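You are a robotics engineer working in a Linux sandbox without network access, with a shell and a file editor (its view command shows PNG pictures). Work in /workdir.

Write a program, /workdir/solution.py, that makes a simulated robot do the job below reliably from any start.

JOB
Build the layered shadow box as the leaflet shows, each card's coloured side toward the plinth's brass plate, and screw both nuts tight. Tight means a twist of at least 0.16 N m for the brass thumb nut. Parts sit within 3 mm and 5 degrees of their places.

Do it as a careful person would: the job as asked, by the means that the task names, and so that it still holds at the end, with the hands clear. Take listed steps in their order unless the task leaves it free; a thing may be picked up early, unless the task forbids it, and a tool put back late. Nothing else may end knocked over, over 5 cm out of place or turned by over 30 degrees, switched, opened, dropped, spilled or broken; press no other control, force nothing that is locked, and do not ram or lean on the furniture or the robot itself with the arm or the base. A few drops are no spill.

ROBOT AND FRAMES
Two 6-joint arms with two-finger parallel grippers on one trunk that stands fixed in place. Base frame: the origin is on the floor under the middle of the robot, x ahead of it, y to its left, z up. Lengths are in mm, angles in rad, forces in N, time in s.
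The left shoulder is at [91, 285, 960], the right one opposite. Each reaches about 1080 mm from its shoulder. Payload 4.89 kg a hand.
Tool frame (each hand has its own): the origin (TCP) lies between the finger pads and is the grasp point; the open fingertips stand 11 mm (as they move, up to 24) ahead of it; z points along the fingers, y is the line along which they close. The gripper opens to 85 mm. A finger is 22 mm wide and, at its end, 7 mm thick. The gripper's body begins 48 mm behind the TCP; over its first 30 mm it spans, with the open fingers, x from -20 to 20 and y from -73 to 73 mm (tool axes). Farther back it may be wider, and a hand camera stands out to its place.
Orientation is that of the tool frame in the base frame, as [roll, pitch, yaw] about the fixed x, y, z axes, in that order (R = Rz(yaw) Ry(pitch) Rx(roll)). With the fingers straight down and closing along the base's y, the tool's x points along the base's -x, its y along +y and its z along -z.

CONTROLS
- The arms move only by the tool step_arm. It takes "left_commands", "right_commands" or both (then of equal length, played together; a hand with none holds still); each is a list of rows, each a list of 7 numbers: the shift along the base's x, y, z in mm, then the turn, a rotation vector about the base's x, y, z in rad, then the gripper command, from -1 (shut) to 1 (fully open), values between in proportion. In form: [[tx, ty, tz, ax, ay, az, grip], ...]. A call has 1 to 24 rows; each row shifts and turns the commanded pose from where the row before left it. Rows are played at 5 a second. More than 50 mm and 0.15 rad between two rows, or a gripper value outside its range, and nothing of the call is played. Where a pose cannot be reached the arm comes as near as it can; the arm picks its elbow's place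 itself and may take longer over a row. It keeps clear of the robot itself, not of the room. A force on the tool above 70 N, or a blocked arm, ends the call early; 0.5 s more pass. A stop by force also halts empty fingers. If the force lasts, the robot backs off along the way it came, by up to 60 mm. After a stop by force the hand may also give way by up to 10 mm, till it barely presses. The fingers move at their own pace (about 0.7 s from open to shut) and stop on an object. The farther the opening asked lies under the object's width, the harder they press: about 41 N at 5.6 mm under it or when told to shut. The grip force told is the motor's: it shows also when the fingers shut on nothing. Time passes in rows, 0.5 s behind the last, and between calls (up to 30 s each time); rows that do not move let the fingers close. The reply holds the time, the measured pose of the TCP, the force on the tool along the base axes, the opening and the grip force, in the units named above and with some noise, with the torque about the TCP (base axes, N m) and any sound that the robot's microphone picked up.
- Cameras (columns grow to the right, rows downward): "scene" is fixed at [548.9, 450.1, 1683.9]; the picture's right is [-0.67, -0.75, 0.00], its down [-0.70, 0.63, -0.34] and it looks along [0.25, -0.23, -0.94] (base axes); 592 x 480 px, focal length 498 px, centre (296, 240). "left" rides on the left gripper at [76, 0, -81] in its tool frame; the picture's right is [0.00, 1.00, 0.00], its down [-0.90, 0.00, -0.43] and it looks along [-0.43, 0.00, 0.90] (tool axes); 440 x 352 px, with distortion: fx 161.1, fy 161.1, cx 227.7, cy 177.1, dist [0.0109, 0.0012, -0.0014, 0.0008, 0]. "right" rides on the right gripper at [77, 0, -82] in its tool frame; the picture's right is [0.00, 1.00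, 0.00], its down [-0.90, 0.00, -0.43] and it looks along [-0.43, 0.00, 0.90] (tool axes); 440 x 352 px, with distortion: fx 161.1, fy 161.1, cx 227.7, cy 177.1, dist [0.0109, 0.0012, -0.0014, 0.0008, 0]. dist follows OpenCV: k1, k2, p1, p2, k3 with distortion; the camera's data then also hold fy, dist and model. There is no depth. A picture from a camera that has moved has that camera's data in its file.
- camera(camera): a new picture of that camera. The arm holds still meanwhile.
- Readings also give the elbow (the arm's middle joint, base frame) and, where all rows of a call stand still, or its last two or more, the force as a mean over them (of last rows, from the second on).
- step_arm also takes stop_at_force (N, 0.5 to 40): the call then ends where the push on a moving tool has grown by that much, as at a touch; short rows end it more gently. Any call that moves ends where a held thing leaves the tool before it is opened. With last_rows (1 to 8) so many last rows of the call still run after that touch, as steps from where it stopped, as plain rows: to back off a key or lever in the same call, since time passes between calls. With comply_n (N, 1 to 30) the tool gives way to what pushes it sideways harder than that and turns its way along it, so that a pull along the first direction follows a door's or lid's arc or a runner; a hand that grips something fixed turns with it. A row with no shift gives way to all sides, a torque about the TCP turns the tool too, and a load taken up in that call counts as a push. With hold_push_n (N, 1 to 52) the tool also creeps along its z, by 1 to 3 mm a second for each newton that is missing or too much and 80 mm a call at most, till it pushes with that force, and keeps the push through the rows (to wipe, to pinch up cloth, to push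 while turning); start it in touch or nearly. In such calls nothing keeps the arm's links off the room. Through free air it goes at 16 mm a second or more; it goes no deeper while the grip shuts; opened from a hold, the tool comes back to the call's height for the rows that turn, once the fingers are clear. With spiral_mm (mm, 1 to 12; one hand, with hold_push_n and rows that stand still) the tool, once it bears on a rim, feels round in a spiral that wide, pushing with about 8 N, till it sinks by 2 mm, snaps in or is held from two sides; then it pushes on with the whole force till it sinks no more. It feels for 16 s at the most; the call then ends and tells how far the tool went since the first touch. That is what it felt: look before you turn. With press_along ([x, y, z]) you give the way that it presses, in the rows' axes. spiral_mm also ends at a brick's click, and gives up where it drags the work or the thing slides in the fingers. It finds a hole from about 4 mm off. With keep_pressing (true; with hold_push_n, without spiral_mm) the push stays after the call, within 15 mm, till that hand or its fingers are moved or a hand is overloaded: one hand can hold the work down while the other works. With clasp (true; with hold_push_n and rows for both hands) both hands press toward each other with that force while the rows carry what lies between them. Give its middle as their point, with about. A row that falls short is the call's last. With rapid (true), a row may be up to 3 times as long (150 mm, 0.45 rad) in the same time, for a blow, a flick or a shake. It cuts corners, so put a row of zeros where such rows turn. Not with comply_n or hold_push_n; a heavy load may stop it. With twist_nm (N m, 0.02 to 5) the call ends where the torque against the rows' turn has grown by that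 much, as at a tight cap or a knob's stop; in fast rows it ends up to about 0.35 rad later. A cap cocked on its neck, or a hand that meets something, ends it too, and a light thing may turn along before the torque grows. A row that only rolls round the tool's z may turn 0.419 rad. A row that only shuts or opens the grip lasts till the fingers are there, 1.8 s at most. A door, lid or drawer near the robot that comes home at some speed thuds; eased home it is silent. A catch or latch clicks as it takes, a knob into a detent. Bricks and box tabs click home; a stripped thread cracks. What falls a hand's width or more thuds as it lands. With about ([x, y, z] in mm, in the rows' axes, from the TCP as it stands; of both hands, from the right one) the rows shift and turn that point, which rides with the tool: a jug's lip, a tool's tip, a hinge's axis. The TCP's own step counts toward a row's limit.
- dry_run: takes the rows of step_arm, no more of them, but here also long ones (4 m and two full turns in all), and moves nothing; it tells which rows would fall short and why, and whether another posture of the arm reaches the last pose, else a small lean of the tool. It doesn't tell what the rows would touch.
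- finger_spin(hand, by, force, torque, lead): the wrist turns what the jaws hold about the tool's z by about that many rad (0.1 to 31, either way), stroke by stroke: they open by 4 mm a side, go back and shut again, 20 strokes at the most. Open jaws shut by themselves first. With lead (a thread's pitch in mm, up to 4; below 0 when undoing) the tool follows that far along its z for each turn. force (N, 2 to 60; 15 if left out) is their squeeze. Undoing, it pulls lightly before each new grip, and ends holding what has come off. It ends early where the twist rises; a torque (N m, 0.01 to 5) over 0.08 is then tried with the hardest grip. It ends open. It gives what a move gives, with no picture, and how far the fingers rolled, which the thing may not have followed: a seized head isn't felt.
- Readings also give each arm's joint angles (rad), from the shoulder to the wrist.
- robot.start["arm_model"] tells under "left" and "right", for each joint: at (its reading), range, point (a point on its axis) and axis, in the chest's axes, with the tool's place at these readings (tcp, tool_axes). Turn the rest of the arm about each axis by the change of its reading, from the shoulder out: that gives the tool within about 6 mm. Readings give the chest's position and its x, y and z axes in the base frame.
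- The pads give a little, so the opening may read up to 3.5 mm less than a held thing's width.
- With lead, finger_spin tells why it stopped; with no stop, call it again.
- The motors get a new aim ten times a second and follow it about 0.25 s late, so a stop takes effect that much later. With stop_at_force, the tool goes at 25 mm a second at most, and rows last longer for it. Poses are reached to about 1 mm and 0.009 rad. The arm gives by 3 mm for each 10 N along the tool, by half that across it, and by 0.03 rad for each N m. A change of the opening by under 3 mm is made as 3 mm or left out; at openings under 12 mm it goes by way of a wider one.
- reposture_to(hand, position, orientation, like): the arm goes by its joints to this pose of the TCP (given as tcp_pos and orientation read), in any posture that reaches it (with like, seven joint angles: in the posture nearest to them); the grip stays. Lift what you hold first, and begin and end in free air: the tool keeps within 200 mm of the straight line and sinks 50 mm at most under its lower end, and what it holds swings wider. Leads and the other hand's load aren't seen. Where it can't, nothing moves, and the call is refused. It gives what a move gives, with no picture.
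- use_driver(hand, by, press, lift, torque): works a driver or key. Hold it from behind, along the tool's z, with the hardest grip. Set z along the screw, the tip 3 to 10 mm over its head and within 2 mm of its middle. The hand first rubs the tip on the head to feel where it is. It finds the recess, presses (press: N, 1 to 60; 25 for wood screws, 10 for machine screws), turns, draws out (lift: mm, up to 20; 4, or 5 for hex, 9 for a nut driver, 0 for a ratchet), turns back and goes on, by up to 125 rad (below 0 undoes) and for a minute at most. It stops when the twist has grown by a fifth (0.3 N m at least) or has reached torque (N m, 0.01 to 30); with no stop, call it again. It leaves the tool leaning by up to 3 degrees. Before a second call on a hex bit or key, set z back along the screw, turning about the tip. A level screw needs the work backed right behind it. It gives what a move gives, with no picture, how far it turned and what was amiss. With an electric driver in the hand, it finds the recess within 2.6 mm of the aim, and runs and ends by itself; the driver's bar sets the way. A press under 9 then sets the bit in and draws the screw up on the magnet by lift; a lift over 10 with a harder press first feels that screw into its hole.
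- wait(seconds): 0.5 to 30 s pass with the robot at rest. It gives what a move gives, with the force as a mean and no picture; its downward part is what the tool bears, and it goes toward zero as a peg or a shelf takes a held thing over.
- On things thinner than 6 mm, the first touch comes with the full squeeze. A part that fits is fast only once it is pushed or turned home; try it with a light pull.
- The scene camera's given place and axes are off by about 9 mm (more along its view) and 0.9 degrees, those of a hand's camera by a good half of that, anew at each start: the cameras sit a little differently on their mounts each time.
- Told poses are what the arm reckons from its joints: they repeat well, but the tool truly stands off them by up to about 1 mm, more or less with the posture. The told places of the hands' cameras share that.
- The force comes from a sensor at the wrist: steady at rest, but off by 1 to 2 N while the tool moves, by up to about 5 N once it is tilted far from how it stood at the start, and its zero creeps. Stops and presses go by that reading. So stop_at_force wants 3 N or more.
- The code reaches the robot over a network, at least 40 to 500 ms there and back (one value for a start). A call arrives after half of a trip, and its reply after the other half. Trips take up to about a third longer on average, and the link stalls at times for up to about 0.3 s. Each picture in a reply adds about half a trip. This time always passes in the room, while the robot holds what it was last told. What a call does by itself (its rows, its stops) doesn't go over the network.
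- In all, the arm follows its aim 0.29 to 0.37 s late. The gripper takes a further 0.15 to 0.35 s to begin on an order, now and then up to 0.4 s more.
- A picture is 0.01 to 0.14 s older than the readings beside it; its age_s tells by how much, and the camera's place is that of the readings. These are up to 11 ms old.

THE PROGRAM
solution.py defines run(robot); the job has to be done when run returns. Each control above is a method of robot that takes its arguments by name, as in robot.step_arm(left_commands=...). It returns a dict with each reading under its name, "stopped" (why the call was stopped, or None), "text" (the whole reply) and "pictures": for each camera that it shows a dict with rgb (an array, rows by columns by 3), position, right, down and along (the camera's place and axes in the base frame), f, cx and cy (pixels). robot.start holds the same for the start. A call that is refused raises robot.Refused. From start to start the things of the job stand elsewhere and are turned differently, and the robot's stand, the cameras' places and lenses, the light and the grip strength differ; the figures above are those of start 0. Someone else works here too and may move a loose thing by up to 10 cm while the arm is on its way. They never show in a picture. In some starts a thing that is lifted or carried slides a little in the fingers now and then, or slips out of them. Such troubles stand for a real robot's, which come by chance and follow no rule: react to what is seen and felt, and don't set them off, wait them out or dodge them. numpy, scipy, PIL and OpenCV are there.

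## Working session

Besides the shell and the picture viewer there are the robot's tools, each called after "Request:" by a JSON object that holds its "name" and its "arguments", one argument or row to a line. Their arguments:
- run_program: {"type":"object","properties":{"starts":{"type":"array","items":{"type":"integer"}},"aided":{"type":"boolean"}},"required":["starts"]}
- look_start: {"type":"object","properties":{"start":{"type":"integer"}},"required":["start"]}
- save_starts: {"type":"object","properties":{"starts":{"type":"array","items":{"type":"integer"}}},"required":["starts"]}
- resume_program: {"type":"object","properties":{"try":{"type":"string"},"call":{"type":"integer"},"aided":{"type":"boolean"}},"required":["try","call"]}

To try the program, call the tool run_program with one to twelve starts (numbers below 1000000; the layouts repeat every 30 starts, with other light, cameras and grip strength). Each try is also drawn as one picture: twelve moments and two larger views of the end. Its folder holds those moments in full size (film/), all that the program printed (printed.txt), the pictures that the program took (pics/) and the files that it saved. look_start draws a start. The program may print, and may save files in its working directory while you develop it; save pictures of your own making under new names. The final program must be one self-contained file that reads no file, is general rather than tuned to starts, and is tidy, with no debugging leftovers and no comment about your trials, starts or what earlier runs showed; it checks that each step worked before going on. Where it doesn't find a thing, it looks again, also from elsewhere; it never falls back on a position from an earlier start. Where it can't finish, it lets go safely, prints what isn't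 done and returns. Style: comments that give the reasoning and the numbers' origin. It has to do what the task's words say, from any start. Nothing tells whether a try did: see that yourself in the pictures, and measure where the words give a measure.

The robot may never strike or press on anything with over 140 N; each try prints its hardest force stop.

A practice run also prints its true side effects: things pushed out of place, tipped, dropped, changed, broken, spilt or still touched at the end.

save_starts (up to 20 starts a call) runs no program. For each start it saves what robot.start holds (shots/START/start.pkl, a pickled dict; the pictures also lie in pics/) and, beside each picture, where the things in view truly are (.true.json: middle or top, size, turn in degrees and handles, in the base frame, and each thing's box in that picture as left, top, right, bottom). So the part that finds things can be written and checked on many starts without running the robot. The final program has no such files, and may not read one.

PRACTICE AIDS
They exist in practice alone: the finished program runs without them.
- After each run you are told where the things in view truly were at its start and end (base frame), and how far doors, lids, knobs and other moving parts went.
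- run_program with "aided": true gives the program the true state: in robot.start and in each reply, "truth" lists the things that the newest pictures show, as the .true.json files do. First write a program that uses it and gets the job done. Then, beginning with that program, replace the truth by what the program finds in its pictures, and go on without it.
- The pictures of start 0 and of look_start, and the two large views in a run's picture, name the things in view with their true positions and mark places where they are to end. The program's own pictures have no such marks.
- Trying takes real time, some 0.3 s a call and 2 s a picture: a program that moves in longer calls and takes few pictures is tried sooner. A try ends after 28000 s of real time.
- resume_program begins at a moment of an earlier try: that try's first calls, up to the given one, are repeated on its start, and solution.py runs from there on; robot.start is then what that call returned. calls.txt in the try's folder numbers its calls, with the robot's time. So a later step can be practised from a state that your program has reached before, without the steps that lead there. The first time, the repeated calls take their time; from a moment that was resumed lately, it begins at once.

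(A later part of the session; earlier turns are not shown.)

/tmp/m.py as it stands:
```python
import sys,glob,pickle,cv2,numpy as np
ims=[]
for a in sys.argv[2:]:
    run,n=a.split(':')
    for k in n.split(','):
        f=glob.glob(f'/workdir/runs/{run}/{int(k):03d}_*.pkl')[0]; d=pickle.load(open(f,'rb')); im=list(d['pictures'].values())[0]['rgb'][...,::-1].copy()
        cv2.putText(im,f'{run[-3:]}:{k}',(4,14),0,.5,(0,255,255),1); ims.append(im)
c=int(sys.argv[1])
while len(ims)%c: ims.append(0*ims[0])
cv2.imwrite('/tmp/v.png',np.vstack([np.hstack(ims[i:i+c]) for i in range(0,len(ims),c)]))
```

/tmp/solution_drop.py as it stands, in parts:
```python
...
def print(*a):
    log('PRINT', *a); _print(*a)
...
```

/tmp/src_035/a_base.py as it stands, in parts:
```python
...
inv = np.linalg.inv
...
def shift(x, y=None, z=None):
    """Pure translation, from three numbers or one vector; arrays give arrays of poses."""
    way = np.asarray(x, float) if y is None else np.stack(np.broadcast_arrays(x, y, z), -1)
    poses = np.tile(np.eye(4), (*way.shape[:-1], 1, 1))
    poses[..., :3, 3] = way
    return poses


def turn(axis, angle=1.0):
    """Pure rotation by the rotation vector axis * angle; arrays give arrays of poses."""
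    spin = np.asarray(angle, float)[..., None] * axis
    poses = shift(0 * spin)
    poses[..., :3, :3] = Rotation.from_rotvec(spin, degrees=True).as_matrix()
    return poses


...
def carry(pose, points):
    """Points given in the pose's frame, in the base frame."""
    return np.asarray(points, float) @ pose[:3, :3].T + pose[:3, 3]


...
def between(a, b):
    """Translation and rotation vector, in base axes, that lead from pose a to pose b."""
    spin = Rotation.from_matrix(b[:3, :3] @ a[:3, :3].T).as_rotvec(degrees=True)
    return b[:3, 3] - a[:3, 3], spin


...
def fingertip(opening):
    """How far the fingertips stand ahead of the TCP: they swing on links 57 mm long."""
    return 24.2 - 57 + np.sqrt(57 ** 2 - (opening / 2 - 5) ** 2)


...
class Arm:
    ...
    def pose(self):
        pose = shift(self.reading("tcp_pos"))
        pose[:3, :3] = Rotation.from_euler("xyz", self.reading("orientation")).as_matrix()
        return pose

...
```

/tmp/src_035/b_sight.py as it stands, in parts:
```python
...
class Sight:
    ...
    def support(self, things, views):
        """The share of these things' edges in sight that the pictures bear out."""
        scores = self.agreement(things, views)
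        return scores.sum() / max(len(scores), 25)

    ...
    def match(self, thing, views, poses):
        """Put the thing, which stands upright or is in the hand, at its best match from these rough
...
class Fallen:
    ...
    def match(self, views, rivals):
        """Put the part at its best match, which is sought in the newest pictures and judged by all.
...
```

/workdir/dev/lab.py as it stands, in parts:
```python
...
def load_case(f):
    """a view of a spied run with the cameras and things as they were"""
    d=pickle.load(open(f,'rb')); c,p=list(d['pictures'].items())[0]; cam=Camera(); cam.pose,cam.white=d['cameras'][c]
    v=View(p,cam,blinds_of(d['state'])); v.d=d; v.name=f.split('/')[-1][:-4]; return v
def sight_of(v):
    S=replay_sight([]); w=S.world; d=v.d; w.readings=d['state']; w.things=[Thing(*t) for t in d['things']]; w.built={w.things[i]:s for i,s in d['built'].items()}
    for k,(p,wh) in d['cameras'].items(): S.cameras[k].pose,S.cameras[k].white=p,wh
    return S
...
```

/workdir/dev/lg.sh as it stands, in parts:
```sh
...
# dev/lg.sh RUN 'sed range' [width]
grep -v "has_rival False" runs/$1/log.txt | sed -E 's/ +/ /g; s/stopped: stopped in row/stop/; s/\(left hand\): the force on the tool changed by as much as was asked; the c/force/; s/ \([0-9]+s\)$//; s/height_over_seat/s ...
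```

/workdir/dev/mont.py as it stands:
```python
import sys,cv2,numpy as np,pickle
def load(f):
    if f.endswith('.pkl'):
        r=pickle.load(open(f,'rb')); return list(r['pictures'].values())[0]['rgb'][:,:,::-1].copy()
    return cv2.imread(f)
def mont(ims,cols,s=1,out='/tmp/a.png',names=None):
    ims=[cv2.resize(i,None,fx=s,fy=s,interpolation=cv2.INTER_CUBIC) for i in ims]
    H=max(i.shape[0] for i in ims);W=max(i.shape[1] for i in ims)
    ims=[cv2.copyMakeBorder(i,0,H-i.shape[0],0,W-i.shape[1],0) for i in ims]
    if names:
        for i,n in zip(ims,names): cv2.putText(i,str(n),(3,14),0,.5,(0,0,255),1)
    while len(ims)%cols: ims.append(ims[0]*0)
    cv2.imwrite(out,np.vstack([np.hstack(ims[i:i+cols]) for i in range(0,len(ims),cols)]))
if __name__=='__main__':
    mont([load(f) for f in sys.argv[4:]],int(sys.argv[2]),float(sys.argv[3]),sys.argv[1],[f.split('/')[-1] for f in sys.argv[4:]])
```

Request:
{"name": "run_program", "arguments": {
  "starts": [421,422,425,427,430,431,434,435,440,443],
  "aided": false
}}

```text
start 421: the program ran to its end; ended at 1096 s after 375 calls; force stops 0; side effects: none; picture: runs/035_start421/film.png
truly, at the start (base frame, mm): weighted plinth middle [855.0, 255.0, 820.0], turned -90.0 degrees; grooved side wall middle [719.0, 73.0, 799.0], turned 180.0 degrees; grooved side wall middle [659.0, 73.0, 799.0], turned 0.0 degrees; yellow sky card middle [790.0, 437.0, 799.0], turned -90.0 degrees; pink mountain card middle [795.0, 73.0, 799.0], turned -90.0 degrees; purple hill card middle [930.0, 437.0, 799.0], turned -90.0 degrees; blue sail card middle [930.0, 73.0, 799.0], turned -90.0 degrees; green tree card middle [860.0, 437.0, 799.0], turned -90.0 degrees; black grass card middle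 [720.0, 437.0, 799.0], turned -90.0 degrees; clear pane middle [862.0, 73.0, 799.0], turned -90.0 degrees; crested roof middle [694.0, 255.0, 768.0], turned -90.0 degrees; brass thumb nut middle [828.0, 525.0, 752.0], turned 175.0 degrees; brass thumb nut middle [825.0, 381.0, 756.0], turned 149.0 degrees
truly, at the end (base frame, mm): weighted plinth middle [855.0, 254.0, 820.0], turned -90.0 degrees; grooved side wall middle [854.0, 187.0, 819.0], turned 89.0 degrees; grooved side wall middle [856.0, 322.0, 819.0], turned -90.0 degrees; yellow sky card middle [897.0, 255.0, 819.0], turned -91.0 degrees; pink mountain card middle [883.0, 254.0, 819.0], turned -91.0 degrees; purple hill card middle [869.0, 255.0, 819.0], turned -91.0 degrees; blue sail card middle [855.0, 254.0, 819.0], turned -90.0 degrees; green tree card middle [840.0, 255.0, 819.0], turned -91.0 degrees; black grass card middle [827.0, 255.0, 819.0], turned -91.0 degrees; clear pane middle [813.0, 255.0, 819.0], turned -91.0 degrees; crested roof middle [855.0, 254.0, 889.0], turned 90.0 degrees; brass thumb nut middle [854.0, 184.0, 885.0], turned 145.0 degrees; brass thumb nut middle [855.0, 324.0, 885.0], turned 176.0 degrees
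The shadow box is built and both nuts are tight.

start 422: the program ran to its end; ended at 1115 s after 356 calls; force stops 0; side effects: none; picture: runs/035_start422/film.png
truly, at the start (base frame, mm): weighted plinth middle [855.0, 255.0, 820.0], turned -90.0 degrees; grooved side wall middle [719.0, 73.0, 799.0], turned 180.0 degrees; grooved side wall middle [659.0, 73.0, 799.0], turned 0.0 degrees; yellow sky card middle [790.0, 437.0, 799.0], turned -90.0 degrees; pink mountain card middle [795.0, 73.0, 799.0], turned -90.0 degrees; purple hill card middle [930.0, 437.0, 799.0], turned -90.0 degrees; blue sail card middle [930.0, 73.0, 799.0], turned -90.0 degrees; green tree card middle [860.0, 437.0, 799.0], turned -90.0 degrees; black grass card middle [720.0, 437.0, 799.0], turned -90.0 degrees; clear pane middle [862.0, 73.0, 799.0], turned -90.0 degrees; crested roof middle [694.0, 255.0, 768.0], turned -90.0 degrees; brass thumb nut middle [960.0, 498.0, 756.0], turned -178.0 degrees; brass thumb nut middle [643.0, 509.0, 756.0], turned 99.0 degrees
truly, at the end (base frame, mm): weighted plinth middle [855.0, 255.0, 820.0], turned -89.0 degrees; grooved side wall middle [855.0, 189.0, 819.0], turned 90.0 degrees; grooved side wall middle [854.0, 322.0, 819.0], turned -90.0 degrees; yellow sky card middle [896.0, 256.0, 819.0], turned -90.0 degrees; pink mountain card middle [882.0, 255.0, 819.0], turned -90.0 degrees; purple hill card middle [868.0, 256.0, 819.0], turned -90.0 degrees; blue sail card middle [854.0, 256.0, 819.0], turned -90.0 degrees; green tree card middle [841.0, 256.0, 819.0], turned -90.0 degrees; black grass card middle [827.0, 255.0, 819.0], turned -90.0 degrees; clear pane middle [813.0, 255.0, 819.0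], turned -90.0 degrees; crested roof middle [855.0, 255.0, 889.0], turned -90.0 degrees; brass thumb nut middle [855.0, 185.0, 885.0], turned 161.0 degrees; brass thumb nut middle [854.0, 325.0, 885.0], turned 79.0 degrees
The shadow box is built and both nuts are tight.

start 425: the program ran to its end; ended at 929 s after 330 calls; force stops 0; side effects: none; picture: runs/035_start425/film.png
truly, at the start (base frame, mm): weighted plinth middle [855.0, 255.0, 820.0], turned -90.0 degrees; grooved side wall middle [719.0, 73.0, 799.0], turned 180.0 degrees; grooved side wall middle [659.0, 73.0, 799.0], turned 0.0 degrees; yellow sky card middle [790.0, 437.0, 799.0], turned -90.0 degrees; pink mountain card middle [795.0, 73.0, 799.0], turned -90.0 degrees; purple hill card middle [930.0, 437.0, 799.0], turned -90.0 degrees; blue sail card middle [930.0, 73.0, 799.0], turned -90.0 degrees; green tree card middle [860.0, 437.0, 799.0], turned -90.0 degrees; black grass card middle [720.0, 437.0, 799.0], turned -90.0 degrees; clear pane middle [862.0, 73.0, 799.0], turned -90.0 degrees; crested roof middle [694.0, 255.0, 768.0], turned -90.0 degrees; brass thumb nut middle [747.0, 552.0, 747.0], turned -16.0 degrees; brass thumb nut middle [615.0, 138.0, 756.0], turned -53.0 degrees; cream project board middle [790.0, 255.0, 754.0], turned -90.0 degrees
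truly, at the end (base frame, mm): weighted plinth middle [855.0, 257.0, 820.0], turned -89.0 degrees; grooved side wall middle [855.0, 190.0, 819.0], turned 90.0 degrees; grooved side wall middle [854.0, 324.0, 819.0], turned -90.0 degrees; yellow sky card middle [897.0, 258.0, 819.0], turned -90.0 degrees; pink mountain card middle [883.0, 258.0, 819.0], turned -89.0 degrees; purple hill card middle [868.0, 258.0, 819.0], turned -90.0 degrees; blue sail card middle [855.0, 257.0, 819.0], turned -89.0 degrees; green tree card middle [841.0, 257.0, 819.0], turned -89.0 degrees; black grass card middle [827.0, 258.0, 819.0], turned -90.0 degrees; clear pane middle [813.0, 258.0, 819.0], turned -90.0 degrees; crested roof middle [855.0, 257.0, 889.0], turned -90.0 degrees; brass thumb nut middle [854.0, 327.0, 885.0], turned -157.0 degrees; brass thumb nut middle [855.0, 187.0, 885.0], turned -63.0 degrees
The shadow box is built and both nuts are tight.

start 427: the program ran to its end; ended at 990 s after 373 calls; force stops 0; side effects: none; picture: runs/035_start427/film.png
truly, at the start (base frame, mm): weighted plinth middle [855.0, 255.0, 820.0], turned -90.0 degrees; grooved side wall middle [719.0, 73.0, 799.0], turned 180.0 degrees; grooved side wall middle [659.0, 73.0, 799.0], turned 0.0 degrees; yellow sky card middle [790.0, 437.0, 799.0], turned -90.0 degrees; pink mountain card middle [795.0, 73.0, 799.0], turned -90.0 degrees; purple hill card middle [930.0, 437.0, 799.0], turned -90.0 degrees; blue sail card middle [930.0, 73.0, 799.0], turned -90.0 degrees; green tree card middle [860.0, 437.0, 799.0], turned -90.0 degrees; black grass card middle [720.0, 437.0, 799.0], turned -90.0 degrees; clear pane middle [862.0, 73.0, 799.0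], turned -90.0 degrees; crested roof middle [694.0, 255.0, 768.0], turned -90.0 degrees; brass thumb nut middle [647.0, 523.0, 747.0], turned 152.0 degrees; brass thumb nut middle [894.0, 442.0, 756.0], turned 12.0 degrees; cream project board middle [790.0, 255.0, 754.0], turned -90.0 degrees
truly, at the end (base frame, mm): weighted plinth middle [855.0, 255.0, 820.0], turned -90.0 degrees; grooved side wall middle [855.0, 188.0, 819.0], turned 90.0 degrees; grooved side wall middle [855.0, 322.0, 819.0], turned -90.0 degrees; yellow sky card middle [897.0, 255.0, 819.0], turned -90.0 degrees; pink mountain card middle [883.0, 255.0, 819.0], turned -90.0 degrees; purple hill card middle [868.0, 255.0, 819.0], turned -90.0 degrees; blue sail card middle [855.0, 255.0, 819.0], turned -90.0 degrees; green tree card middle [841.0, 255.0, 819.0], turned -90.0 degrees; black grass card middle [827.0, 255.0, 819.0], turned -90.0 degrees; clear pane middle [813.0, 255.0, 819.0], turned -90.0 degrees; crested roof middle [855.0, 255.0, 889.0], turned 90.0 degrees; brass thumb nut middle [854.0, 325.0, 885.0], turned 132.0 degrees; brass thumb nut middle [855.0, 185.0, 885.0], turned -8.0 degrees
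Trying again, because the purple card is not where it was.
Trying again, because the green card is not where it was.
The shadow box is built and both nuts are tight.

start 430: the program ran to its end; ended at 914 s after 339 calls; force stops 0; side effects: none; picture: runs/035_start430/film.png
truly, at the start (base frame, mm): weighted plinth middle [855.0, 255.0, 820.0], turned -90.0 degrees; grooved side wall middle [719.0, 73.0, 799.0], turned 180.0 degrees; grooved side wall middle [659.0, 73.0, 799.0], turned 0.0 degrees; yellow sky card middle [790.0, 437.0, 799.0], turned -90.0 degrees; pink mountain card middle [795.0, 73.0, 799.0], turned -90.0 degrees; purple hill card middle [930.0, 437.0, 799.0], turned -90.0 degrees; blue sail card middle [930.0, 73.0, 799.0], turned -90.0 degrees; green tree card middle [860.0, 437.0, 799.0], turned -90.0 degrees; black grass card middle [720.0, 437.0, 799.0], turned -90.0 degrees; clear pane middle [862.0, 73.0, 799.0], turned -90.0 degrees; crested roof middle [694.0, 255.0, 768.0], turned -90.0 degrees; brass thumb nut middle [749.0, 448.0, 756.0], turned -17.0 degrees; brass thumb nut middle [618.0, 381.0, 756.0], turned -78.0 degrees
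truly, at the end (base frame, mm): weighted plinth middle [855.0, 255.0, 820.0], turned -90.0 degrees; grooved side wall middle [855.0, 188.0, 819.0], turned 90.0 degrees; grooved side wall middle [855.0, 322.0, 819.0], turned -90.0 degrees; yellow sky card middle [897.0, 254.0, 819.0], turned -90.0 degrees; pink mountain card middle [883.0, 255.0, 819.0], turned -90.0 degrees; purple hill card middle [869.0, 255.0, 819.0], turned -90.0 degrees; blue sail card middle [855.0, 255.0, 819.0], turned -90.0 degrees; green tree card middle [841.0, 255.0, 819.0], turned -90.0 degrees; black grass card middle [827.0, 255.0, 819.0], turned -90.0 degrees; clear pane middle [814.0, 254.0, 819.0], turned -90.0 degrees; crested roof middle [855.0, 255.0, 889.0], turned -90.0 degrees; brass thumb nut middle [856.0, 185.0, 885.0], turned 169.0 degrees; brass thumb nut middle [855.0, 325.0, 885.0], turned -105.0 degrees
The shadow box is built and both nuts are tight.

start 431: the program ran to its end; ended at 1020 s after 351 calls; force stops 0; side effects: none; picture: runs/035_start431/film.png
truly, at the start (base frame, mm): weighted plinth middle [855.0, 255.0, 820.0], turned -90.0 degrees; grooved side wall middle [719.0, 73.0, 799.0], turned 180.0 degrees; grooved side wall middle [659.0, 73.0, 799.0], turned 0.0 degrees; yellow sky card middle [790.0, 437.0, 799.0], turned -90.0 degrees; pink mountain card middle [795.0, 73.0, 799.0], turned -90.0 degrees; purple hill card middle [930.0, 437.0, 799.0], turned -90.0 degrees; blue sail card middle [930.0, 73.0, 799.0], turned -90.0 degrees; green tree card middle [860.0, 437.0, 799.0], turned -90.0 degrees; black grass card middle [720.0, 437.0, 799.0], turned -90.0 degrees; clear pane middle [862.0, 73.0, 799.0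], turned -90.0 degrees; crested roof middle [694.0, 255.0, 768.0], turned -90.0 degrees; brass thumb nut middle [601.0, 285.0, 749.0], turned 27.0 degrees; brass thumb nut middle [750.0, 437.0, 756.0], turned -17.0 degrees
truly, at the end (base frame, mm): weighted plinth middle [855.0, 255.0, 820.0], turned -90.0 degrees; grooved side wall middle [856.0, 188.0, 819.0], turned 90.0 degrees; grooved side wall middle [855.0, 322.0, 819.0], turned -90.0 degrees; yellow sky card middle [897.0, 255.0, 819.0], turned -90.0 degrees; pink mountain card middle [883.0, 255.0, 819.0], turned -90.0 degrees; purple hill card middle [869.0, 256.0, 819.0], turned -90.0 degrees; blue sail card middle [855.0, 255.0, 819.0], turned -90.0 degrees; green tree card middle [842.0, 255.0, 819.0], turned -90.0 degrees; black grass card middle [827.0, 255.0, 819.0], turned -90.0 degrees; clear pane middle [813.0, 256.0, 819.0], turned -90.0 degrees; crested roof middle [856.0, 256.0, 889.0], turned -90.0 degrees; brass thumb nut middle [855.0, 325.0, 885.0], turned 108.0 degrees; brass thumb nut middle [855.0, 185.0, 885.0], turned -35.0 degrees
The shadow box is built and both nuts are tight.

start 434: the program ran to its end; ended at 931 s after 351 calls; force stops 0; side effects: none; picture: runs/035_start434/film.png
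truly, at the start (base frame, mm): weighted plinth middle [855.0, 255.0, 820.0], turned -90.0 degrees; grooved side wall middle [719.0, 73.0, 799.0], turned 180.0 degrees; grooved side wall middle [659.0, 73.0, 799.0], turned 0.0 degrees; yellow sky card middle [790.0, 437.0, 799.0], turned -90.0 degrees; pink mountain card middle [795.0, 73.0, 799.0], turned -90.0 degrees; purple hill card middle [930.0, 437.0, 799.0], turned -90.0 degrees; blue sail card middle [930.0, 73.0, 799.0], turned -90.0 degrees; green tree card middle [860.0, 437.0, 799.0], turned -90.0 degrees; black grass card middle [720.0, 437.0, 799.0], turned -90.0 degrees; clear pane middle [862.0, 73.0, 799.0], turned -90.0 degrees; crested roof middle [694.0, 255.0, 768.0], turned -90.0 degrees; brass thumb nut middle [616.0, 455.0, 756.0], turned 150.0 degrees; brass thumb nut middle [755.0, 433.0, 756.0], turned -176.0 degrees
truly, at the end (base frame, mm): weighted plinth middle [854.0, 255.0, 820.0], turned -90.0 degrees; grooved side wall middle [854.0, 188.0, 819.0], turned 90.0 degrees; grooved side wall middle [854.0, 322.0, 819.0], turned -90.0 degrees; yellow sky card middle [896.0, 256.0, 819.0], turned -90.0 degrees; pink mountain card middle [882.0, 255.0, 819.0], turned -90.0 degrees; purple hill card middle [868.0, 255.0, 819.0], turned -90.0 degrees; blue sail card middle [854.0, 254.0, 819.0], turned -90.0 degrees; green tree card middle [840.0, 256.0, 819.0], turned -90.0 degrees; black grass card middle [826.0, 256.0, 819.0], turned -90.0 degrees; clear pane middle [812.0, 256.0, 819.0], turned -90.0 degrees; crested roof middle [854.0, 255.0, 889.0], turned 90.0 degrees; brass thumb nut middle [854.0, 325.0, 885.0], turned 125.0 degrees; brass thumb nut middle [854.0, 185.0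, 885.0], turned -132.0 degrees
Trying again, because the nut is not where it was.
The shadow box is built and both nuts are tight.

start 435: the program ran to its end; ended at 956 s after 360 calls; force stops 0; side effects: none; picture: runs/035_start435/film.png
truly, at the start (base frame, mm): weighted plinth middle [855.0, 255.0, 820.0], turned -90.0 degrees; grooved side wall middle [719.0, 73.0, 799.0], turned 180.0 degrees; grooved side wall middle [659.0, 73.0, 799.0], turned 0.0 degrees; yellow sky card middle [790.0, 437.0, 799.0], turned -90.0 degrees; pink mountain card middle [795.0, 73.0, 799.0], turned -90.0 degrees; purple hill card middle [930.0, 437.0, 799.0], turned -90.0 degrees; blue sail card middle [930.0, 73.0, 799.0], turned -90.0 degrees; green tree card middle [860.0, 437.0, 799.0], turned -90.0 degrees; black grass card middle [720.0, 437.0, 799.0], turned -90.0 degrees; clear pane middle [862.0, 73.0, 799.0], turned -90.0 degrees; crested roof middle [694.0, 255.0, 768.0], turned -90.0 degrees; brass thumb nut middle [793.0, 558.0, 747.0], turned 72.0 degrees; brass thumb nut middle [601.0, 79.0, 749.0], turned 168.0 degrees; cream project board middle [790.0, 255.0, 754.0], turned -90.0 degrees
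truly, at the end (base frame, mm): weighted plinth middle [855.0, 255.0, 820.0], turned -89.0 degrees; grooved side wall middle [856.0, 188.0, 819.0], turned 91.0 degrees; grooved side wall middle [854.0, 322.0, 819.0], turned -89.0 degrees; yellow sky card middle [897.0, 255.0, 819.0], turned -89.0 degrees; pink mountain card middle [883.0, 255.0, 819.0], turned -89.0 degrees; purple hill card middle [869.0, 256.0, 819.0], turned -89.0 degrees; blue sail card middle [855.0, 255.0, 819.0], turned -89.0 degrees; green tree card middle [842.0, 254.0, 819.0], turned -89.0 degrees; black grass card middle [827.0, 255.0, 819.0], turned -89.0 degrees; clear pane middle [813.0, 254.0, 819.0], turned -89.0 degrees; crested roof middle [855.0, 255.0, 889.0], turned -89.0 degrees; brass thumb nut middle [856.0, 185.0, 885.0], turned -72.0 degrees; brass thumb nut middle [854.0, 325.0, 885.0], turned 142.0 degrees
Trying again, because the blue card does not go into its grooves.
The shadow box is built and both nuts are tight.

start 440: the program ran to its end; ended at 1283 s after 448 calls; force stops 0; side effects: none; picture: runs/035_start440/film.png
truly, at the start (base frame, mm): weighted plinth middle [855.0, 255.0, 820.0], turned -90.0 degrees; grooved side wall middle [719.0, 73.0, 799.0], turned 180.0 degrees; grooved side wall middle [659.0, 73.0, 799.0], turned 0.0 degrees; yellow sky card middle [790.0, 437.0, 799.0], turned -90.0 degrees; pink mountain card middle [795.0, 73.0, 799.0], turned -90.0 degrees; purple hill card middle [930.0, 437.0, 799.0], turned -90.0 degrees; blue sail card middle [930.0, 73.0, 799.0], turned -90.0 degrees; green tree card middle [860.0, 437.0, 799.0], turned -90.0 degrees; black grass card middle [720.0, 437.0, 799.0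], turned -90.0 degrees; clear pane middle [862.0, 73.0, 799.0], turned -90.0 degrees; crested roof middle [694.0, 255.0, 768.0], turned -90.0 degrees; brass thumb nut middle [958.0, 547.0, 747.0], turned 123.0 degrees; brass thumb nut middle [639.0, 505.0, 756.0], turned 104.0 degrees
truly, at the end (base frame, mm): weighted plinth middle [855.0, 255.0, 820.0], turned -90.0 degrees; grooved side wall middle [855.0, 188.0, 819.0], turned 90.0 degrees; grooved side wall middle [854.0, 322.0, 819.0], turned -90.0 degrees; yellow sky card middle [897.0, 255.0, 819.0], turned -90.0 degrees; pink mountain card middle [883.0, 255.0, 819.0], turned -90.0 degrees; purple hill card middle [869.0, 255.0, 819.0], turned -90.0 degrees; blue sail card middle [855.0, 254.0, 819.0], turned -90.0 degrees; green tree card middle [840.0, 254.0, 819.0], turned -90.0 degrees; black grass card middle [827.0, 254.0, 819.0], turned -90.0 degrees; clear pane middle [812.0, 254.0, 819.0], turned -90.0 degrees; crested roof middle [854.0, 255.0, 889.0], turned 90.0 degrees; brass thumb nut middle [855.0, 185.0, 885.0], turned 103.0 degrees; brass thumb nut middle [855.0, 325.0, 885.0], turned 141.0 degrees
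Trying again, because the green card does not go into its grooves.
Trying again, because the green card does not go into its grooves.
Trying again, because the green card does not go into its grooves.
Looking for it, because the green card slipped out of the fingers.
The shadow box is built and both nuts are tight.

start 443: the program ran to its end; ended at 1078 s after 356 calls; force stops 0; side effects: none; picture: runs/035_start443/film.png
truly, at the start (base frame, mm): weighted plinth middle [855.0, 255.0, 820.0], turned -90.0 degrees; grooved side wall middle [719.0, 73.0, 799.0], turned 180.0 degrees; grooved side wall middle [659.0, 73.0, 799.0], turned 0.0 degrees; yellow sky card middle [790.0, 437.0, 799.0], turned -90.0 degrees; pink mountain card middle [795.0, 73.0, 799.0], turned -90.0 degrees; purple hill card middle [930.0, 437.0, 799.0], turned -90.0 degrees; blue sail card middle [930.0, 73.0, 799.0], turned -90.0 degrees; green tree card middle [860.0, 437.0, 799.0], turned -90.0 degrees; black grass card middle [720.0, 437.0, 799.0], turned -90.0 degrees; clear pane middle [862.0, 73.0, 799.0], turned -90.0 degrees; crested roof middle [694.0, 255.0, 768.0], turned -90.0 degrees; brass thumb nut middle [679.0, 545.0, 747.0], turned 161.0 degrees
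truly, at the end (base frame, mm): weighted plinth middle [855.0, 255.0, 820.0], turned -90.0 degrees; grooved side wall middle [855.0, 188.0, 819.0], turned 90.0 degrees; grooved side wall middle [856.0, 322.0, 819.0], turned -90.0 degrees; yellow sky card middle [897.0, 254.0, 819.0], turned -90.0 degrees; pink mountain card middle [883.0, 256.0, 819.0], turned -90.0 degrees; purple hill card middle [869.0, 256.0, 819.0], turned -90.0 degrees; blue sail card middle [855.0, 255.0, 819.0], turned -90.0 degrees; green tree card middle [842.0, 255.0, 819.0], turned -90.0 degrees; black grass card middle [827.0, 256.0, 819.0], turned -90.0 degrees; clear pane middle [813.0, 255.0, 819.0], turned -90.0 degrees; crested roof middle [854.0, 256.0, 889.0], turned -90.0 degrees; brass thumb nut middle [855.0, 325.0, 885.0], turned 136.0 degrees; brass thumb nut middle [855.0, 185.0, 885.0], turned -6.0 degrees
The shadow box is built and both nuts are tight.
```

```bash
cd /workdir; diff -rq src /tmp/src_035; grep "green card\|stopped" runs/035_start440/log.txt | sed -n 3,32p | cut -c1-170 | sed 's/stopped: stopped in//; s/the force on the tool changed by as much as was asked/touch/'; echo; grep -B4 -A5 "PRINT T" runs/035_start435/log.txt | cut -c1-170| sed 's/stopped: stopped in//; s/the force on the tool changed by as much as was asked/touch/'
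```

```text
   t=202.8  row 3 (left hand): touch; the c tcp [853.9 188.3 970.5]
t=401 #38 confirm True green card [859.2 436.7 799. ] yaw -89.9 tilt 0.4 sup 0.35  (1s)
t=416 #40 check_load True green card [840.2 255.7 935.5] yaw -89.5 tilt 0.1 sup 0.21  (2s)
   t=422.3  row 2 (left hand): touch; the c tcp [840.1 251.2 985.4]
PRINT Trying again, because the green card does not go into its grooves.
t=426 #42 check_load True green card [840.1 254.5 935.6] yaw -90.1 tilt 0.3 sup 0.18  (2s)
   t=435.3  row 2 (left hand): touch; the c tcp [839.6 251.6 984.4]
PRINT Trying again, because the green card does not go into its grooves.
t=439 #44 check_load True green card [840.  254.6 935.8] yaw -90.1 tilt 0.3 sup 0.15  (2s)
   t=449.8  row 2 (left hand): touch; the c tcp [839.  249.2 981.2]
PRINT Trying again, because the green card does not go into its grooves.
t=454 #46 check_load True green card [839.9 254.9 936.1] yaw -90.1 tilt 0.1 sup 0.17  (2s)
   t=462.6  row 2 (left hand): the held thing left the tool; the commanded pose is now the  tcp [839.9 254.3 972.7]
PRINT Looking for it, because the green card slipped out of the fingers.
t=466 #48 height_over_seat inf green card [839.8 255.2 819. ] yaw -90.0 tilt 0.0 sup 0.13  (1s)
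t=499 #54 match  green card [889.3 245.  883.9] yaw 113.1 tilt 139.0 sup 0.40  (11s)
t=531 #56 match  green card [823.  256.7 887.1] yaw -81.4 tilt 41.7 sup 0.40  (14s)
t=557 #58 match  green card [822.7 256.7 886.9] yaw -81.0 tilt 41.5 sup 0.45  (11s)
t=573 #60 match  green card [822.5 256.6 886.7] yaw -81.1 tilt 41.3 sup 0.45  (12s)
t=573 #60 find True green card [822.5 256.6 886.7] yaw -81.1 tilt 41.3 sup 0.40  (130s)
t=573 #60 find_again  green card [822.5 256.6 886.7] yaw -81.1 tilt 41.3 sup 0.40  (136s)
t=598 GRIP left green card top=True w=3.0 tip 0 at [ 0.   0.  79.1] z [ 4.   5.2 -7.5] left [-0.1 -0.5 -0.2] opening 2.9 F [1.2 1.1 1.3]
t=616 #62 calibrate_right  green card [689.6 214.3 985.6] yaw -40.1 tilt 0.1 sup 0.51  (3s)
t=616 #62 match True green card [687.7 215.1 985. ] yaw -41.0 tilt 0.8 sup 0.46  (1s)
t=616 #62 measure_hold  green card [687.7 215.1 985. ] yaw -41.0 tilt 0.8 sup 0.46  (14s)
t=631 #64 check_load True green card [840.  252.7 937.5] yaw -89.9 tilt 0.9 sup 0.57  (9s)
t=651 #66 height_over_seat 0.4 green card [840.4 254.8 819. ] yaw -90.0 tilt 0.0 sup 0.50  (1s)
   t=697.4  row 23 (left hand): touch; the  tcp [826.2 254.9 892.5]
   t=806.0  row 22 (left hand): touch; the  tcp [854.1 255.3 913.3]
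   t=817.1  row 23 (left hand): touch; the  tcp [853.9 254.7 931.9]

t=233 #29 check_load True purple card [869.5 254.2 937.3] yaw -90.3 tilt 0.3 sup 0.50  (2s)
t=250 #31 height_over_seat 0.2 purple card [869.2 255.1 819. ] yaw -90.1 tilt 0.0 sup 0.47  (1s)
t=264 #32 confirm True blue card [930.3  72.2 799. ] yaw -90.0 tilt 0.1 sup 0.60  (1s)
t=278 #34 check_load True blue card [854.6 255.5 936.8] yaw -89.8 tilt 0.6 sup 0.55  (2s)
PRINT Trying again, because the blue card does not go into its grooves.
t=298 #36 check_load True blue card [856.7 254.6 936.4] yaw -89.8 tilt 0.4 sup 0.54  (2s)
t=314 #38 height_over_seat 0.2 blue card [855.5 255.1 819. ] yaw -90.2 tilt 0.0 sup 0.49  (1s)
t=322 #39 confirm True green card [860.1 436.8 799. ] yaw -90.1 tilt 0.0 sup 0.32  (0s)
t=334 #41 check_load True green card [841.3 253.8 936.1] yaw -90.3 tilt 0.4 sup 0.51  (1s)
t=348 #43 height_over_seat -0.0 green card [841.5 255.3 819. ] yaw -90.2 tilt 0.0 sup 0.45  (2s)
--
   t=783.7  row 3 (left hand): it sank and bears again, or is held from two sides; the comm tcp [856.7 185.2 911.8]
   t=785.0  row 3 (left hand): touch; the c tcp [856.7 185.2 911.8]
t=785 #68 thread  nut [856.4 185.6 891.2] yaw 0.7 tilt 0.1 sup 0.89  (26s)
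t=950 #68 spin the twist at the wrist rose to the torque asked for nut [856.4 185.6 891.2] yaw 0.7 tilt 0.1 sup 0.89  (356s)
PRINT The shadow box is built and both nuts are tight.
```

```bash
cd /workdir; export OMP_NUM_THREADS=1 OPENBLAS_NUM_THREADS=1; head -12 /tmp/v.py; ls runs/035_start440/*.pkl | xargs -n1 basename | sed -n 37,49p | tr '\n' ' '; python /tmp/m.py 3 035_start440:38,39,40,41,43,45
```

```text
exec(open('/workdir/dev/lab.py').read())
ims=[]; sc=float(sys.argv[1])
for a in sys.argv[2:]:
  run,ns=a.split(':')
  for n in ns.split(','):
    f=glob.glob(f'/workdir/runs/{run}/{int(n):03d}_*.pkl')[0]; v=load_case(f); S=sight_of(v); w=S.world
    show=[w.things[v.d['load']]] if v.d['load'] is not None else [t for t in w.things if t.kind in('plinth','wall','roof','card')]
    ims.append(draw(v,show,sc,[t for t in w.things if t not in show]))
while len(ims)%2: ims.append(0*ims[0])
cv2.imwrite('/tmp/v.png',np.vstack([np.hstack(ims[i:i+2]) for i in range(0,len(ims),2)]))
036_watch_right.pkl 037_views_of_left.pkl 038_confirm_left.pkl 039_watch_right.pkl 040_views_of_left.pkl 041_watch_right.pkl 042_views_of_left.pkl 043_watch_right.pkl 044_views_of_left.pkl 045_watch_right.pkl 046_views_of_left.pkl 047_watch_right.pkl 048_views_of_left.pkl 
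```

View /tmp/v.png

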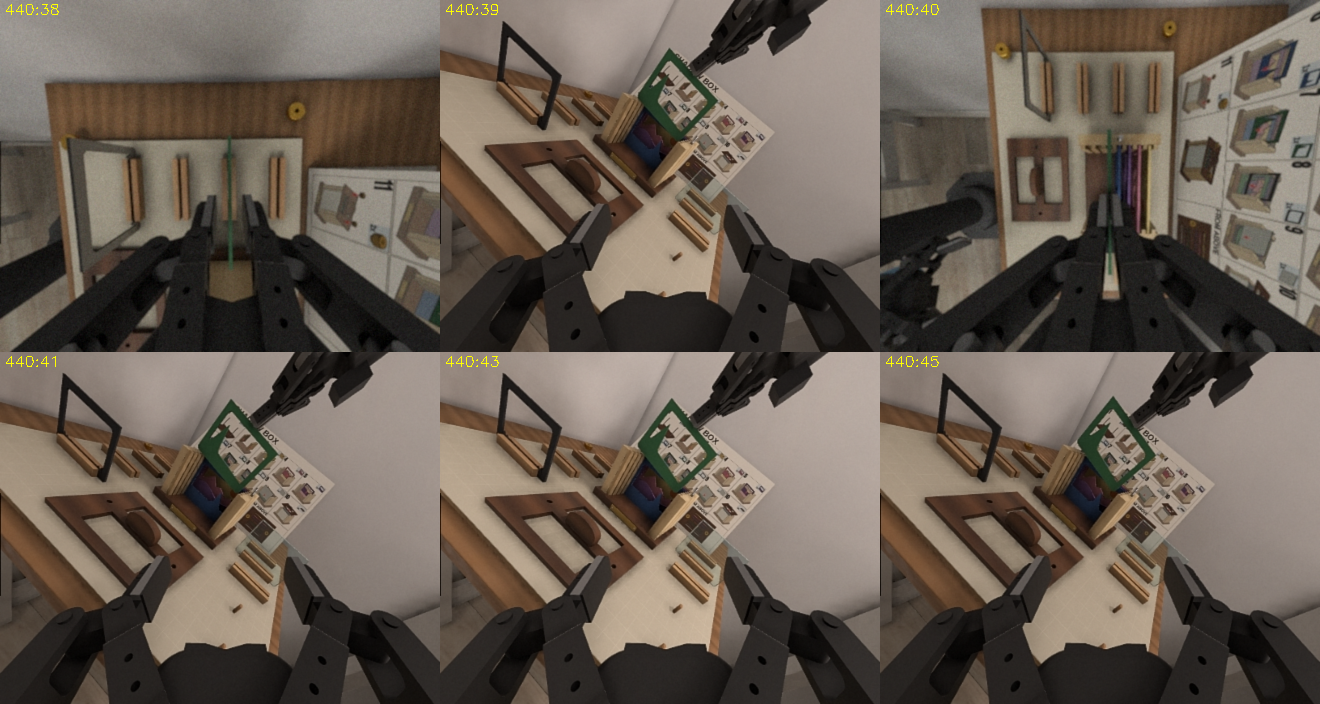

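```bash
cd /workdir; export OMP_NUM_THREADS=1 OPENBLAS_NUM_THREADS=1; cat dev/lab.py | head -50; cat > /tmp/d2.py <<'E'
exec(open('/workdir/dev/lab.py').read())
np.set_printoptions(precision=1,suppress=True,linewidth=200)
for n in (39,41,43,45):
    v=load_case(glob.glob(f'/workdir/runs/035_start440/{n:03d}_*.pkl')[0]); S=sight_of(v); w=S.world
    part=w.things[v.d['load']]; w.left.load=part; p0=part.pose.copy(); arm=w.left
    tips = arm.pose @ shift(fingertip(0) * Z)
    swung = np.concatenate([shift(-s*Z) @ tips @ turn(Y, np.arange(-24, 25, 8)) @ inv(tips) @ p0 for s in (0,8,16)])
    t=time.time(); ok=S.match(part,[v],swung)
    print(n,ok,round(S.support([part],[v]),2),'moved',carry(part.pose,(0,0,94))-carry(p0,(0,0,94)),'spin',between(p0,part.pose)[1],'tips in card',carry(inv(part.pose),tips[:3,3]),carry(inv(p0),tips[:3,3]),round(time.time()-t,1))
E
python /tmp/d2.py
```

```text
"""offline lab: loads the sources and saved pictures with truth"""
import sys,glob,pickle,time,os,numpy as np,cv2
sys.path.insert(0,'/workdir/dev')
from mont import mont
np.set_printoptions(precision=2,suppress=True,linewidth=200)
for _f in ('a_base','b_vision','b_sight','c_job'): exec(compile(open(f'/workdir/src/{_f}.py').read(),_f,'exec'))
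if not hasattr(Thing,'outline'): Thing.outline=property(lambda s:OUTLINES[s.name])
NAMES={'yellow':'yellow card','pink':'pink card','purple':'purple card','blue':'blue card','green':'green card','black':'black card','pane':'clear pane'}
HH={'plinth':141,'wall':101,'card':100,'roof':38,'nut':15}
def t_kind(t):
    n=t['name']
    for k in ('plinth','wall','roof','nut'):
        if k in n: return k,k
    for k in NAMES:
        if k in n: return 'card',NAMES[k]
    return None,None
def t_pose(t):
    k,_=t_kind(t); h=HH[k]; R=turn(Z,t['yaw']); c=np.array(t['centre'],float)
    if k=='nut' and t['tilt']>3: R=turn(X,-t['tilt']) if t['tilt']>80 and c[1]>515 else turn(Y,-t['tilt'])
    P=shift(c)@R@shift(0,0,-h/2)
    for z in (749,740,769,870,878):
        if t['tilt']<=3 and abs(P[2,3]-z)<1.1: P[2,3]=z
    return P
def tool_pose(st,h):
    P=shift(st[h+'_tcp_pos']); P[:3,:3]=Rotation.from_euler('xyz',st[h+'_orientation']).as_matrix(); return P
def blinds_of(st):
    return Boxes.join([gripper_boxes(st[h+'_opening']).at(tool_pose(st,h)) for h in('left','right')])
def load_view(f,cams):
    d=pickle.load(open(f,'rb')); c,p=list(d['pictures'].items())[0]
    v=View(p,cams.setdefault(c,Camera()),blinds_of(d['state'])); v.d=d; v.name=f.split('/')[-1][:-4]; return v
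RUNS=sorted(glob.glob("/workdir/runs/01[01]_start*"))
def true_things(views):
    T={}
    for v in views:
        for t in v.d['truth']:
            k,n=t_kind(t)
            if k and not any(x.name==n and norm(x.place-t_pose(t)[:3,3])<8 for x in T.values()): T[len(T)]=Thing(n,k,t_pose(t))
    T=list(T.values()); y=[t for t in T if 'yellow' in t.name][0]; B=shift(y.place[0],y.place[1]-182,749)
    T+=[Thing('board','board',B)]+[Thing('holder','holder',B@shift(x,yy,0)@turn(Z,-90)) for x,yy in((-70,182),(0,182),(70,182),(140,182),(5,-182),(72,-182),(140,-182))]
    return T+[Thing('table','table',B@shift(0,0,-9)),Thing('leaflet','leaflet',B@shift(188.5,0,-9)@turn(Y,-60))]
def draw(v,things,s=3,others=(),reach=2):
    im=cv2.resize((v.light**(1/2.2)*255).astype(np.uint8)[...,::-1],None,fx=s,fy=s,interpolation=cv2.INTER_CUBIC).copy()
    for t in things:
        e=v.edges(OUTLINES[t.name],t.pose[None],Boxes.join([o.boxes for o in (*things,*others) if o is not t])); seen=e.seen
        if not len(seen): continue
        o,c=v.offsets(e,reach)
        for p,oo,cc in zip(v.project(seen),o,c):
            cv2.circle(im,tuple(np.round(((p+.5)*s-.5)*4).astype(int).tolist()),4,(0,255,0) if abs(oo)<.6 and cc>.1 else (0,0,255),-1,cv2.LINE_AA,2)
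    return im
def twist_of(P): return np.r_[P[:3,3],Rotation.from_matrix(P[:3,:3]).as_rotvec(degrees=True)]
39 True 0.69 moved [ -2.2   1.3 -21.2] spin [ 6.2 -1.1  0.1] tips in card [ -4.5   2.4 100.7] [-5.1  0.  80. ] 0.6
41 True 0.67 moved [ -5.1   0.6 -20.7] spin [ 8.3 -1.8 -0.9] tips in card [-5.4  5.2 99.8] [-5.1  0.  80. ] 0.6
43 True 0.65 moved [ -6.1   0.4 -20.7] spin [ 9.8 -2.3 -1.5] tips in card [-5.8  6.3 99.6] [-5.1  0.  80. ] 0.6
45 True 0.69 moved [ -4.2   1.3 -20.3] spin [12.2 -2.3 -0.7] tips in card [-5.1  4.4 99.2] [-5.1  0.  80. ] 0.5
```

```bash
cd /workdir; ls; wc -l src/*.py; grep -n "def check_load" -A75 src/b_sight.py; cat /tmp/d2.py
```

```text
__pycache__
dev
pics
runs
shots
solution.py
src
start0
   490 src/a_base.py
   788 src/b_sight.py
   537 src/b_vision.py
   973 src/c_job.py
  2788 total
620:    def check_load(self):
621-        """See how far the load has slid in the fingers, and where the plinth stands; returns
622-        whether the plinth is in sight."""
623-        arm = self.world.left
624-        load, views = arm.load, self.views_of(arm.load)
625-        slides = shift(0, 0, -np.arange(0, 4 if load.kind == "nut" else 16, 4))
626-        slid = np.array([load.pose, *(slides @ arm.pose @ arm.first_hold)])
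627-        plinth = self.world.one("plinth")
628-        before, in_sight = plinth.pose, self.still_there(plinth, views)
629-        if load.kind == "roof" and max(map(norm, between(before, plinth.pose))) < 4:
630-            self.world.put(plinth, before)      # in the roof's shade it looks 1 to 2 mm farther off
631-        if self.refit(load, views, IN_HAND[load.kind], slid):
632-            arm.hold = inv(arm.pose) @ load.pose
633-        return in_sight
634-
635-    def height_over_seat(self, part, seat):
636-        """Note the part as built; returns how high it looks to stand over its seat, or infinity
637-        if it is not seen there."""
638-        world, plinth = self.world, self.world.one("plinth")
639-        world.built[part], part.pose = seat, plinth.pose @ seat
640-        starts = shift(0, 0, np.arange(0, 25, 5)) @ part.pose
641-        found = self.refit(part, self.views_of(part), (0.5, 0.5, 3, 0.7, 0.7, 0.3), starts)
642-        height = part.place[2] - (plinth.pose @ seat)[2, 3]
643-        world.put(plinth, plinth.pose)
644-        return height if found else np.inf
645-
646-
647-class Fallen:
648-    """The search for a wall, a card or the roof that may lie in any way."""
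649-
650-    def __init__(self, sight, part):
651-        self.sight, self.world, self.part = sight, sight.world, part
652-        self.slab, self.size = SLABS[part.kind]
653-        self.lost = part.pose if part.dropped is None else part.dropped
654-        self.bed = self.blinds = self.toppled = None
655-
656-    def take_stock(self, views):
657-        """Follow the cards that the part may have pushed aside, and see where it can rest."""
658-        world, place = self.world, carry(self.lost, self.part.middle)
659-        self.part.pose = shift(-1000 * Z) @ self.lost       # where it hides nothing
660-        for card in world.all("card"):
661-            if card is not self.part and card not in world.built and norm(card.place - place) < 220:
662-                self.sight.still_there(card, views)
663-                card.solid = WINDOWED.get(card.name, card.solid)
664-        self.blinds = self.sight.blinds(self.part)
665-        self.bed = Bed(self.part.kind, np.array([*place[:2], world.one("board").place[2]]), self.blinds)
666-        self.toppled = np.concatenate([self.toppled_poses(10000) for _ in range(30)])
667-
668-    def unexplained(self, views):
669-        """The views without the edges that other things or the leaflet's drawings account for."""
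670-        dash = np.array([[6], [-6]])
671-        others = [(other.pose, OUTLINES[other.name]) for other in self.world.things if other is not self.part]
672-        lines = [carry(pose, outline.point[:, None] + dash * outline.tangent[:, None]) for pose, outline in others]
673-        leaflet, paint = self.world.one("leaflet").boxes, OUTLINES[self.part.name].paint[0, 0]
674-        return [view.ignoring(np.concatenate(lines), self.blinds, leaflet, paint) for view in views]
675-
676-    def odds(self, poses, play=8.0):
677-        """From 0 to 1, how well the part can rest in these poses. It is seldom out of balance, but
678-        may be wedged in a slot. It has to touch something, and ends up within 200 mm of its fall."""
679-        overhang = self.bed.overhang(poses, play)
680-        away = norm(((poses - self.lost) @ shift(self.part.middle))[:, :2, 3], axis=1)
681-        return ((overhang < 90) * (away < 200) * (1 - np.clip(overhang / 60, 0, 0.25))
682-                * (1 - 0.15 * self.sight.on_leaflet(self.part, poses)))
683-
684-    def rater(self, views, thinning):
685-        plain = self.sight.rater(self.part, views, thinning)
686-
687-        def rate(poses, reach):
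688-            merit = plain(poses, reach)
689-            return merit - abs(merit) * (2 * (1 - self.odds(poses, 2 + 2 * reach)) + 0.04 * (1 - poses[:, 2, 2]))
690-
691-        return rate
692-
693-    def toppled_poses(self, count):
694-        """Of so many random poses, those in which the part can rest. Most are toppled straight
695-        over its foot, and the others are turned at will."""
exec(open('/workdir/dev/lab.py').read())
np.set_printoptions(precision=1,suppress=True,linewidth=200)
for n in (39,41,43,45):
    v=load_case(glob.glob(f'/workdir/runs/035_start440/{n:03d}_*.pkl')[0]); S=sight_of(v); w=S.world
    part=w.things[v.d['load']]; w.left.load=part; p0=part.pose.copy(); arm=w.left
    tips = arm.pose @ shift(fingertip(0) * Z)
    swung = np.concatenate([shift(-s*Z) @ tips @ turn(Y, np.arange(-24, 25, 8)) @ inv(tips) @ p0 for s in (0,8,16)])
    t=time.time(); ok=S.match(part,[v],swung)
    print(n,ok,round(S.support([part],[v]),2),'moved',carry(part.pose,(0,0,94))-carry(p0,(0,0,94)),'spin',between(p0,part.pose)[1],'tips in card',carry(inv(part.pose),tips[:3,3]),carry(inv(p0),tips[:3,3]),round(time.time()-t,1))
```

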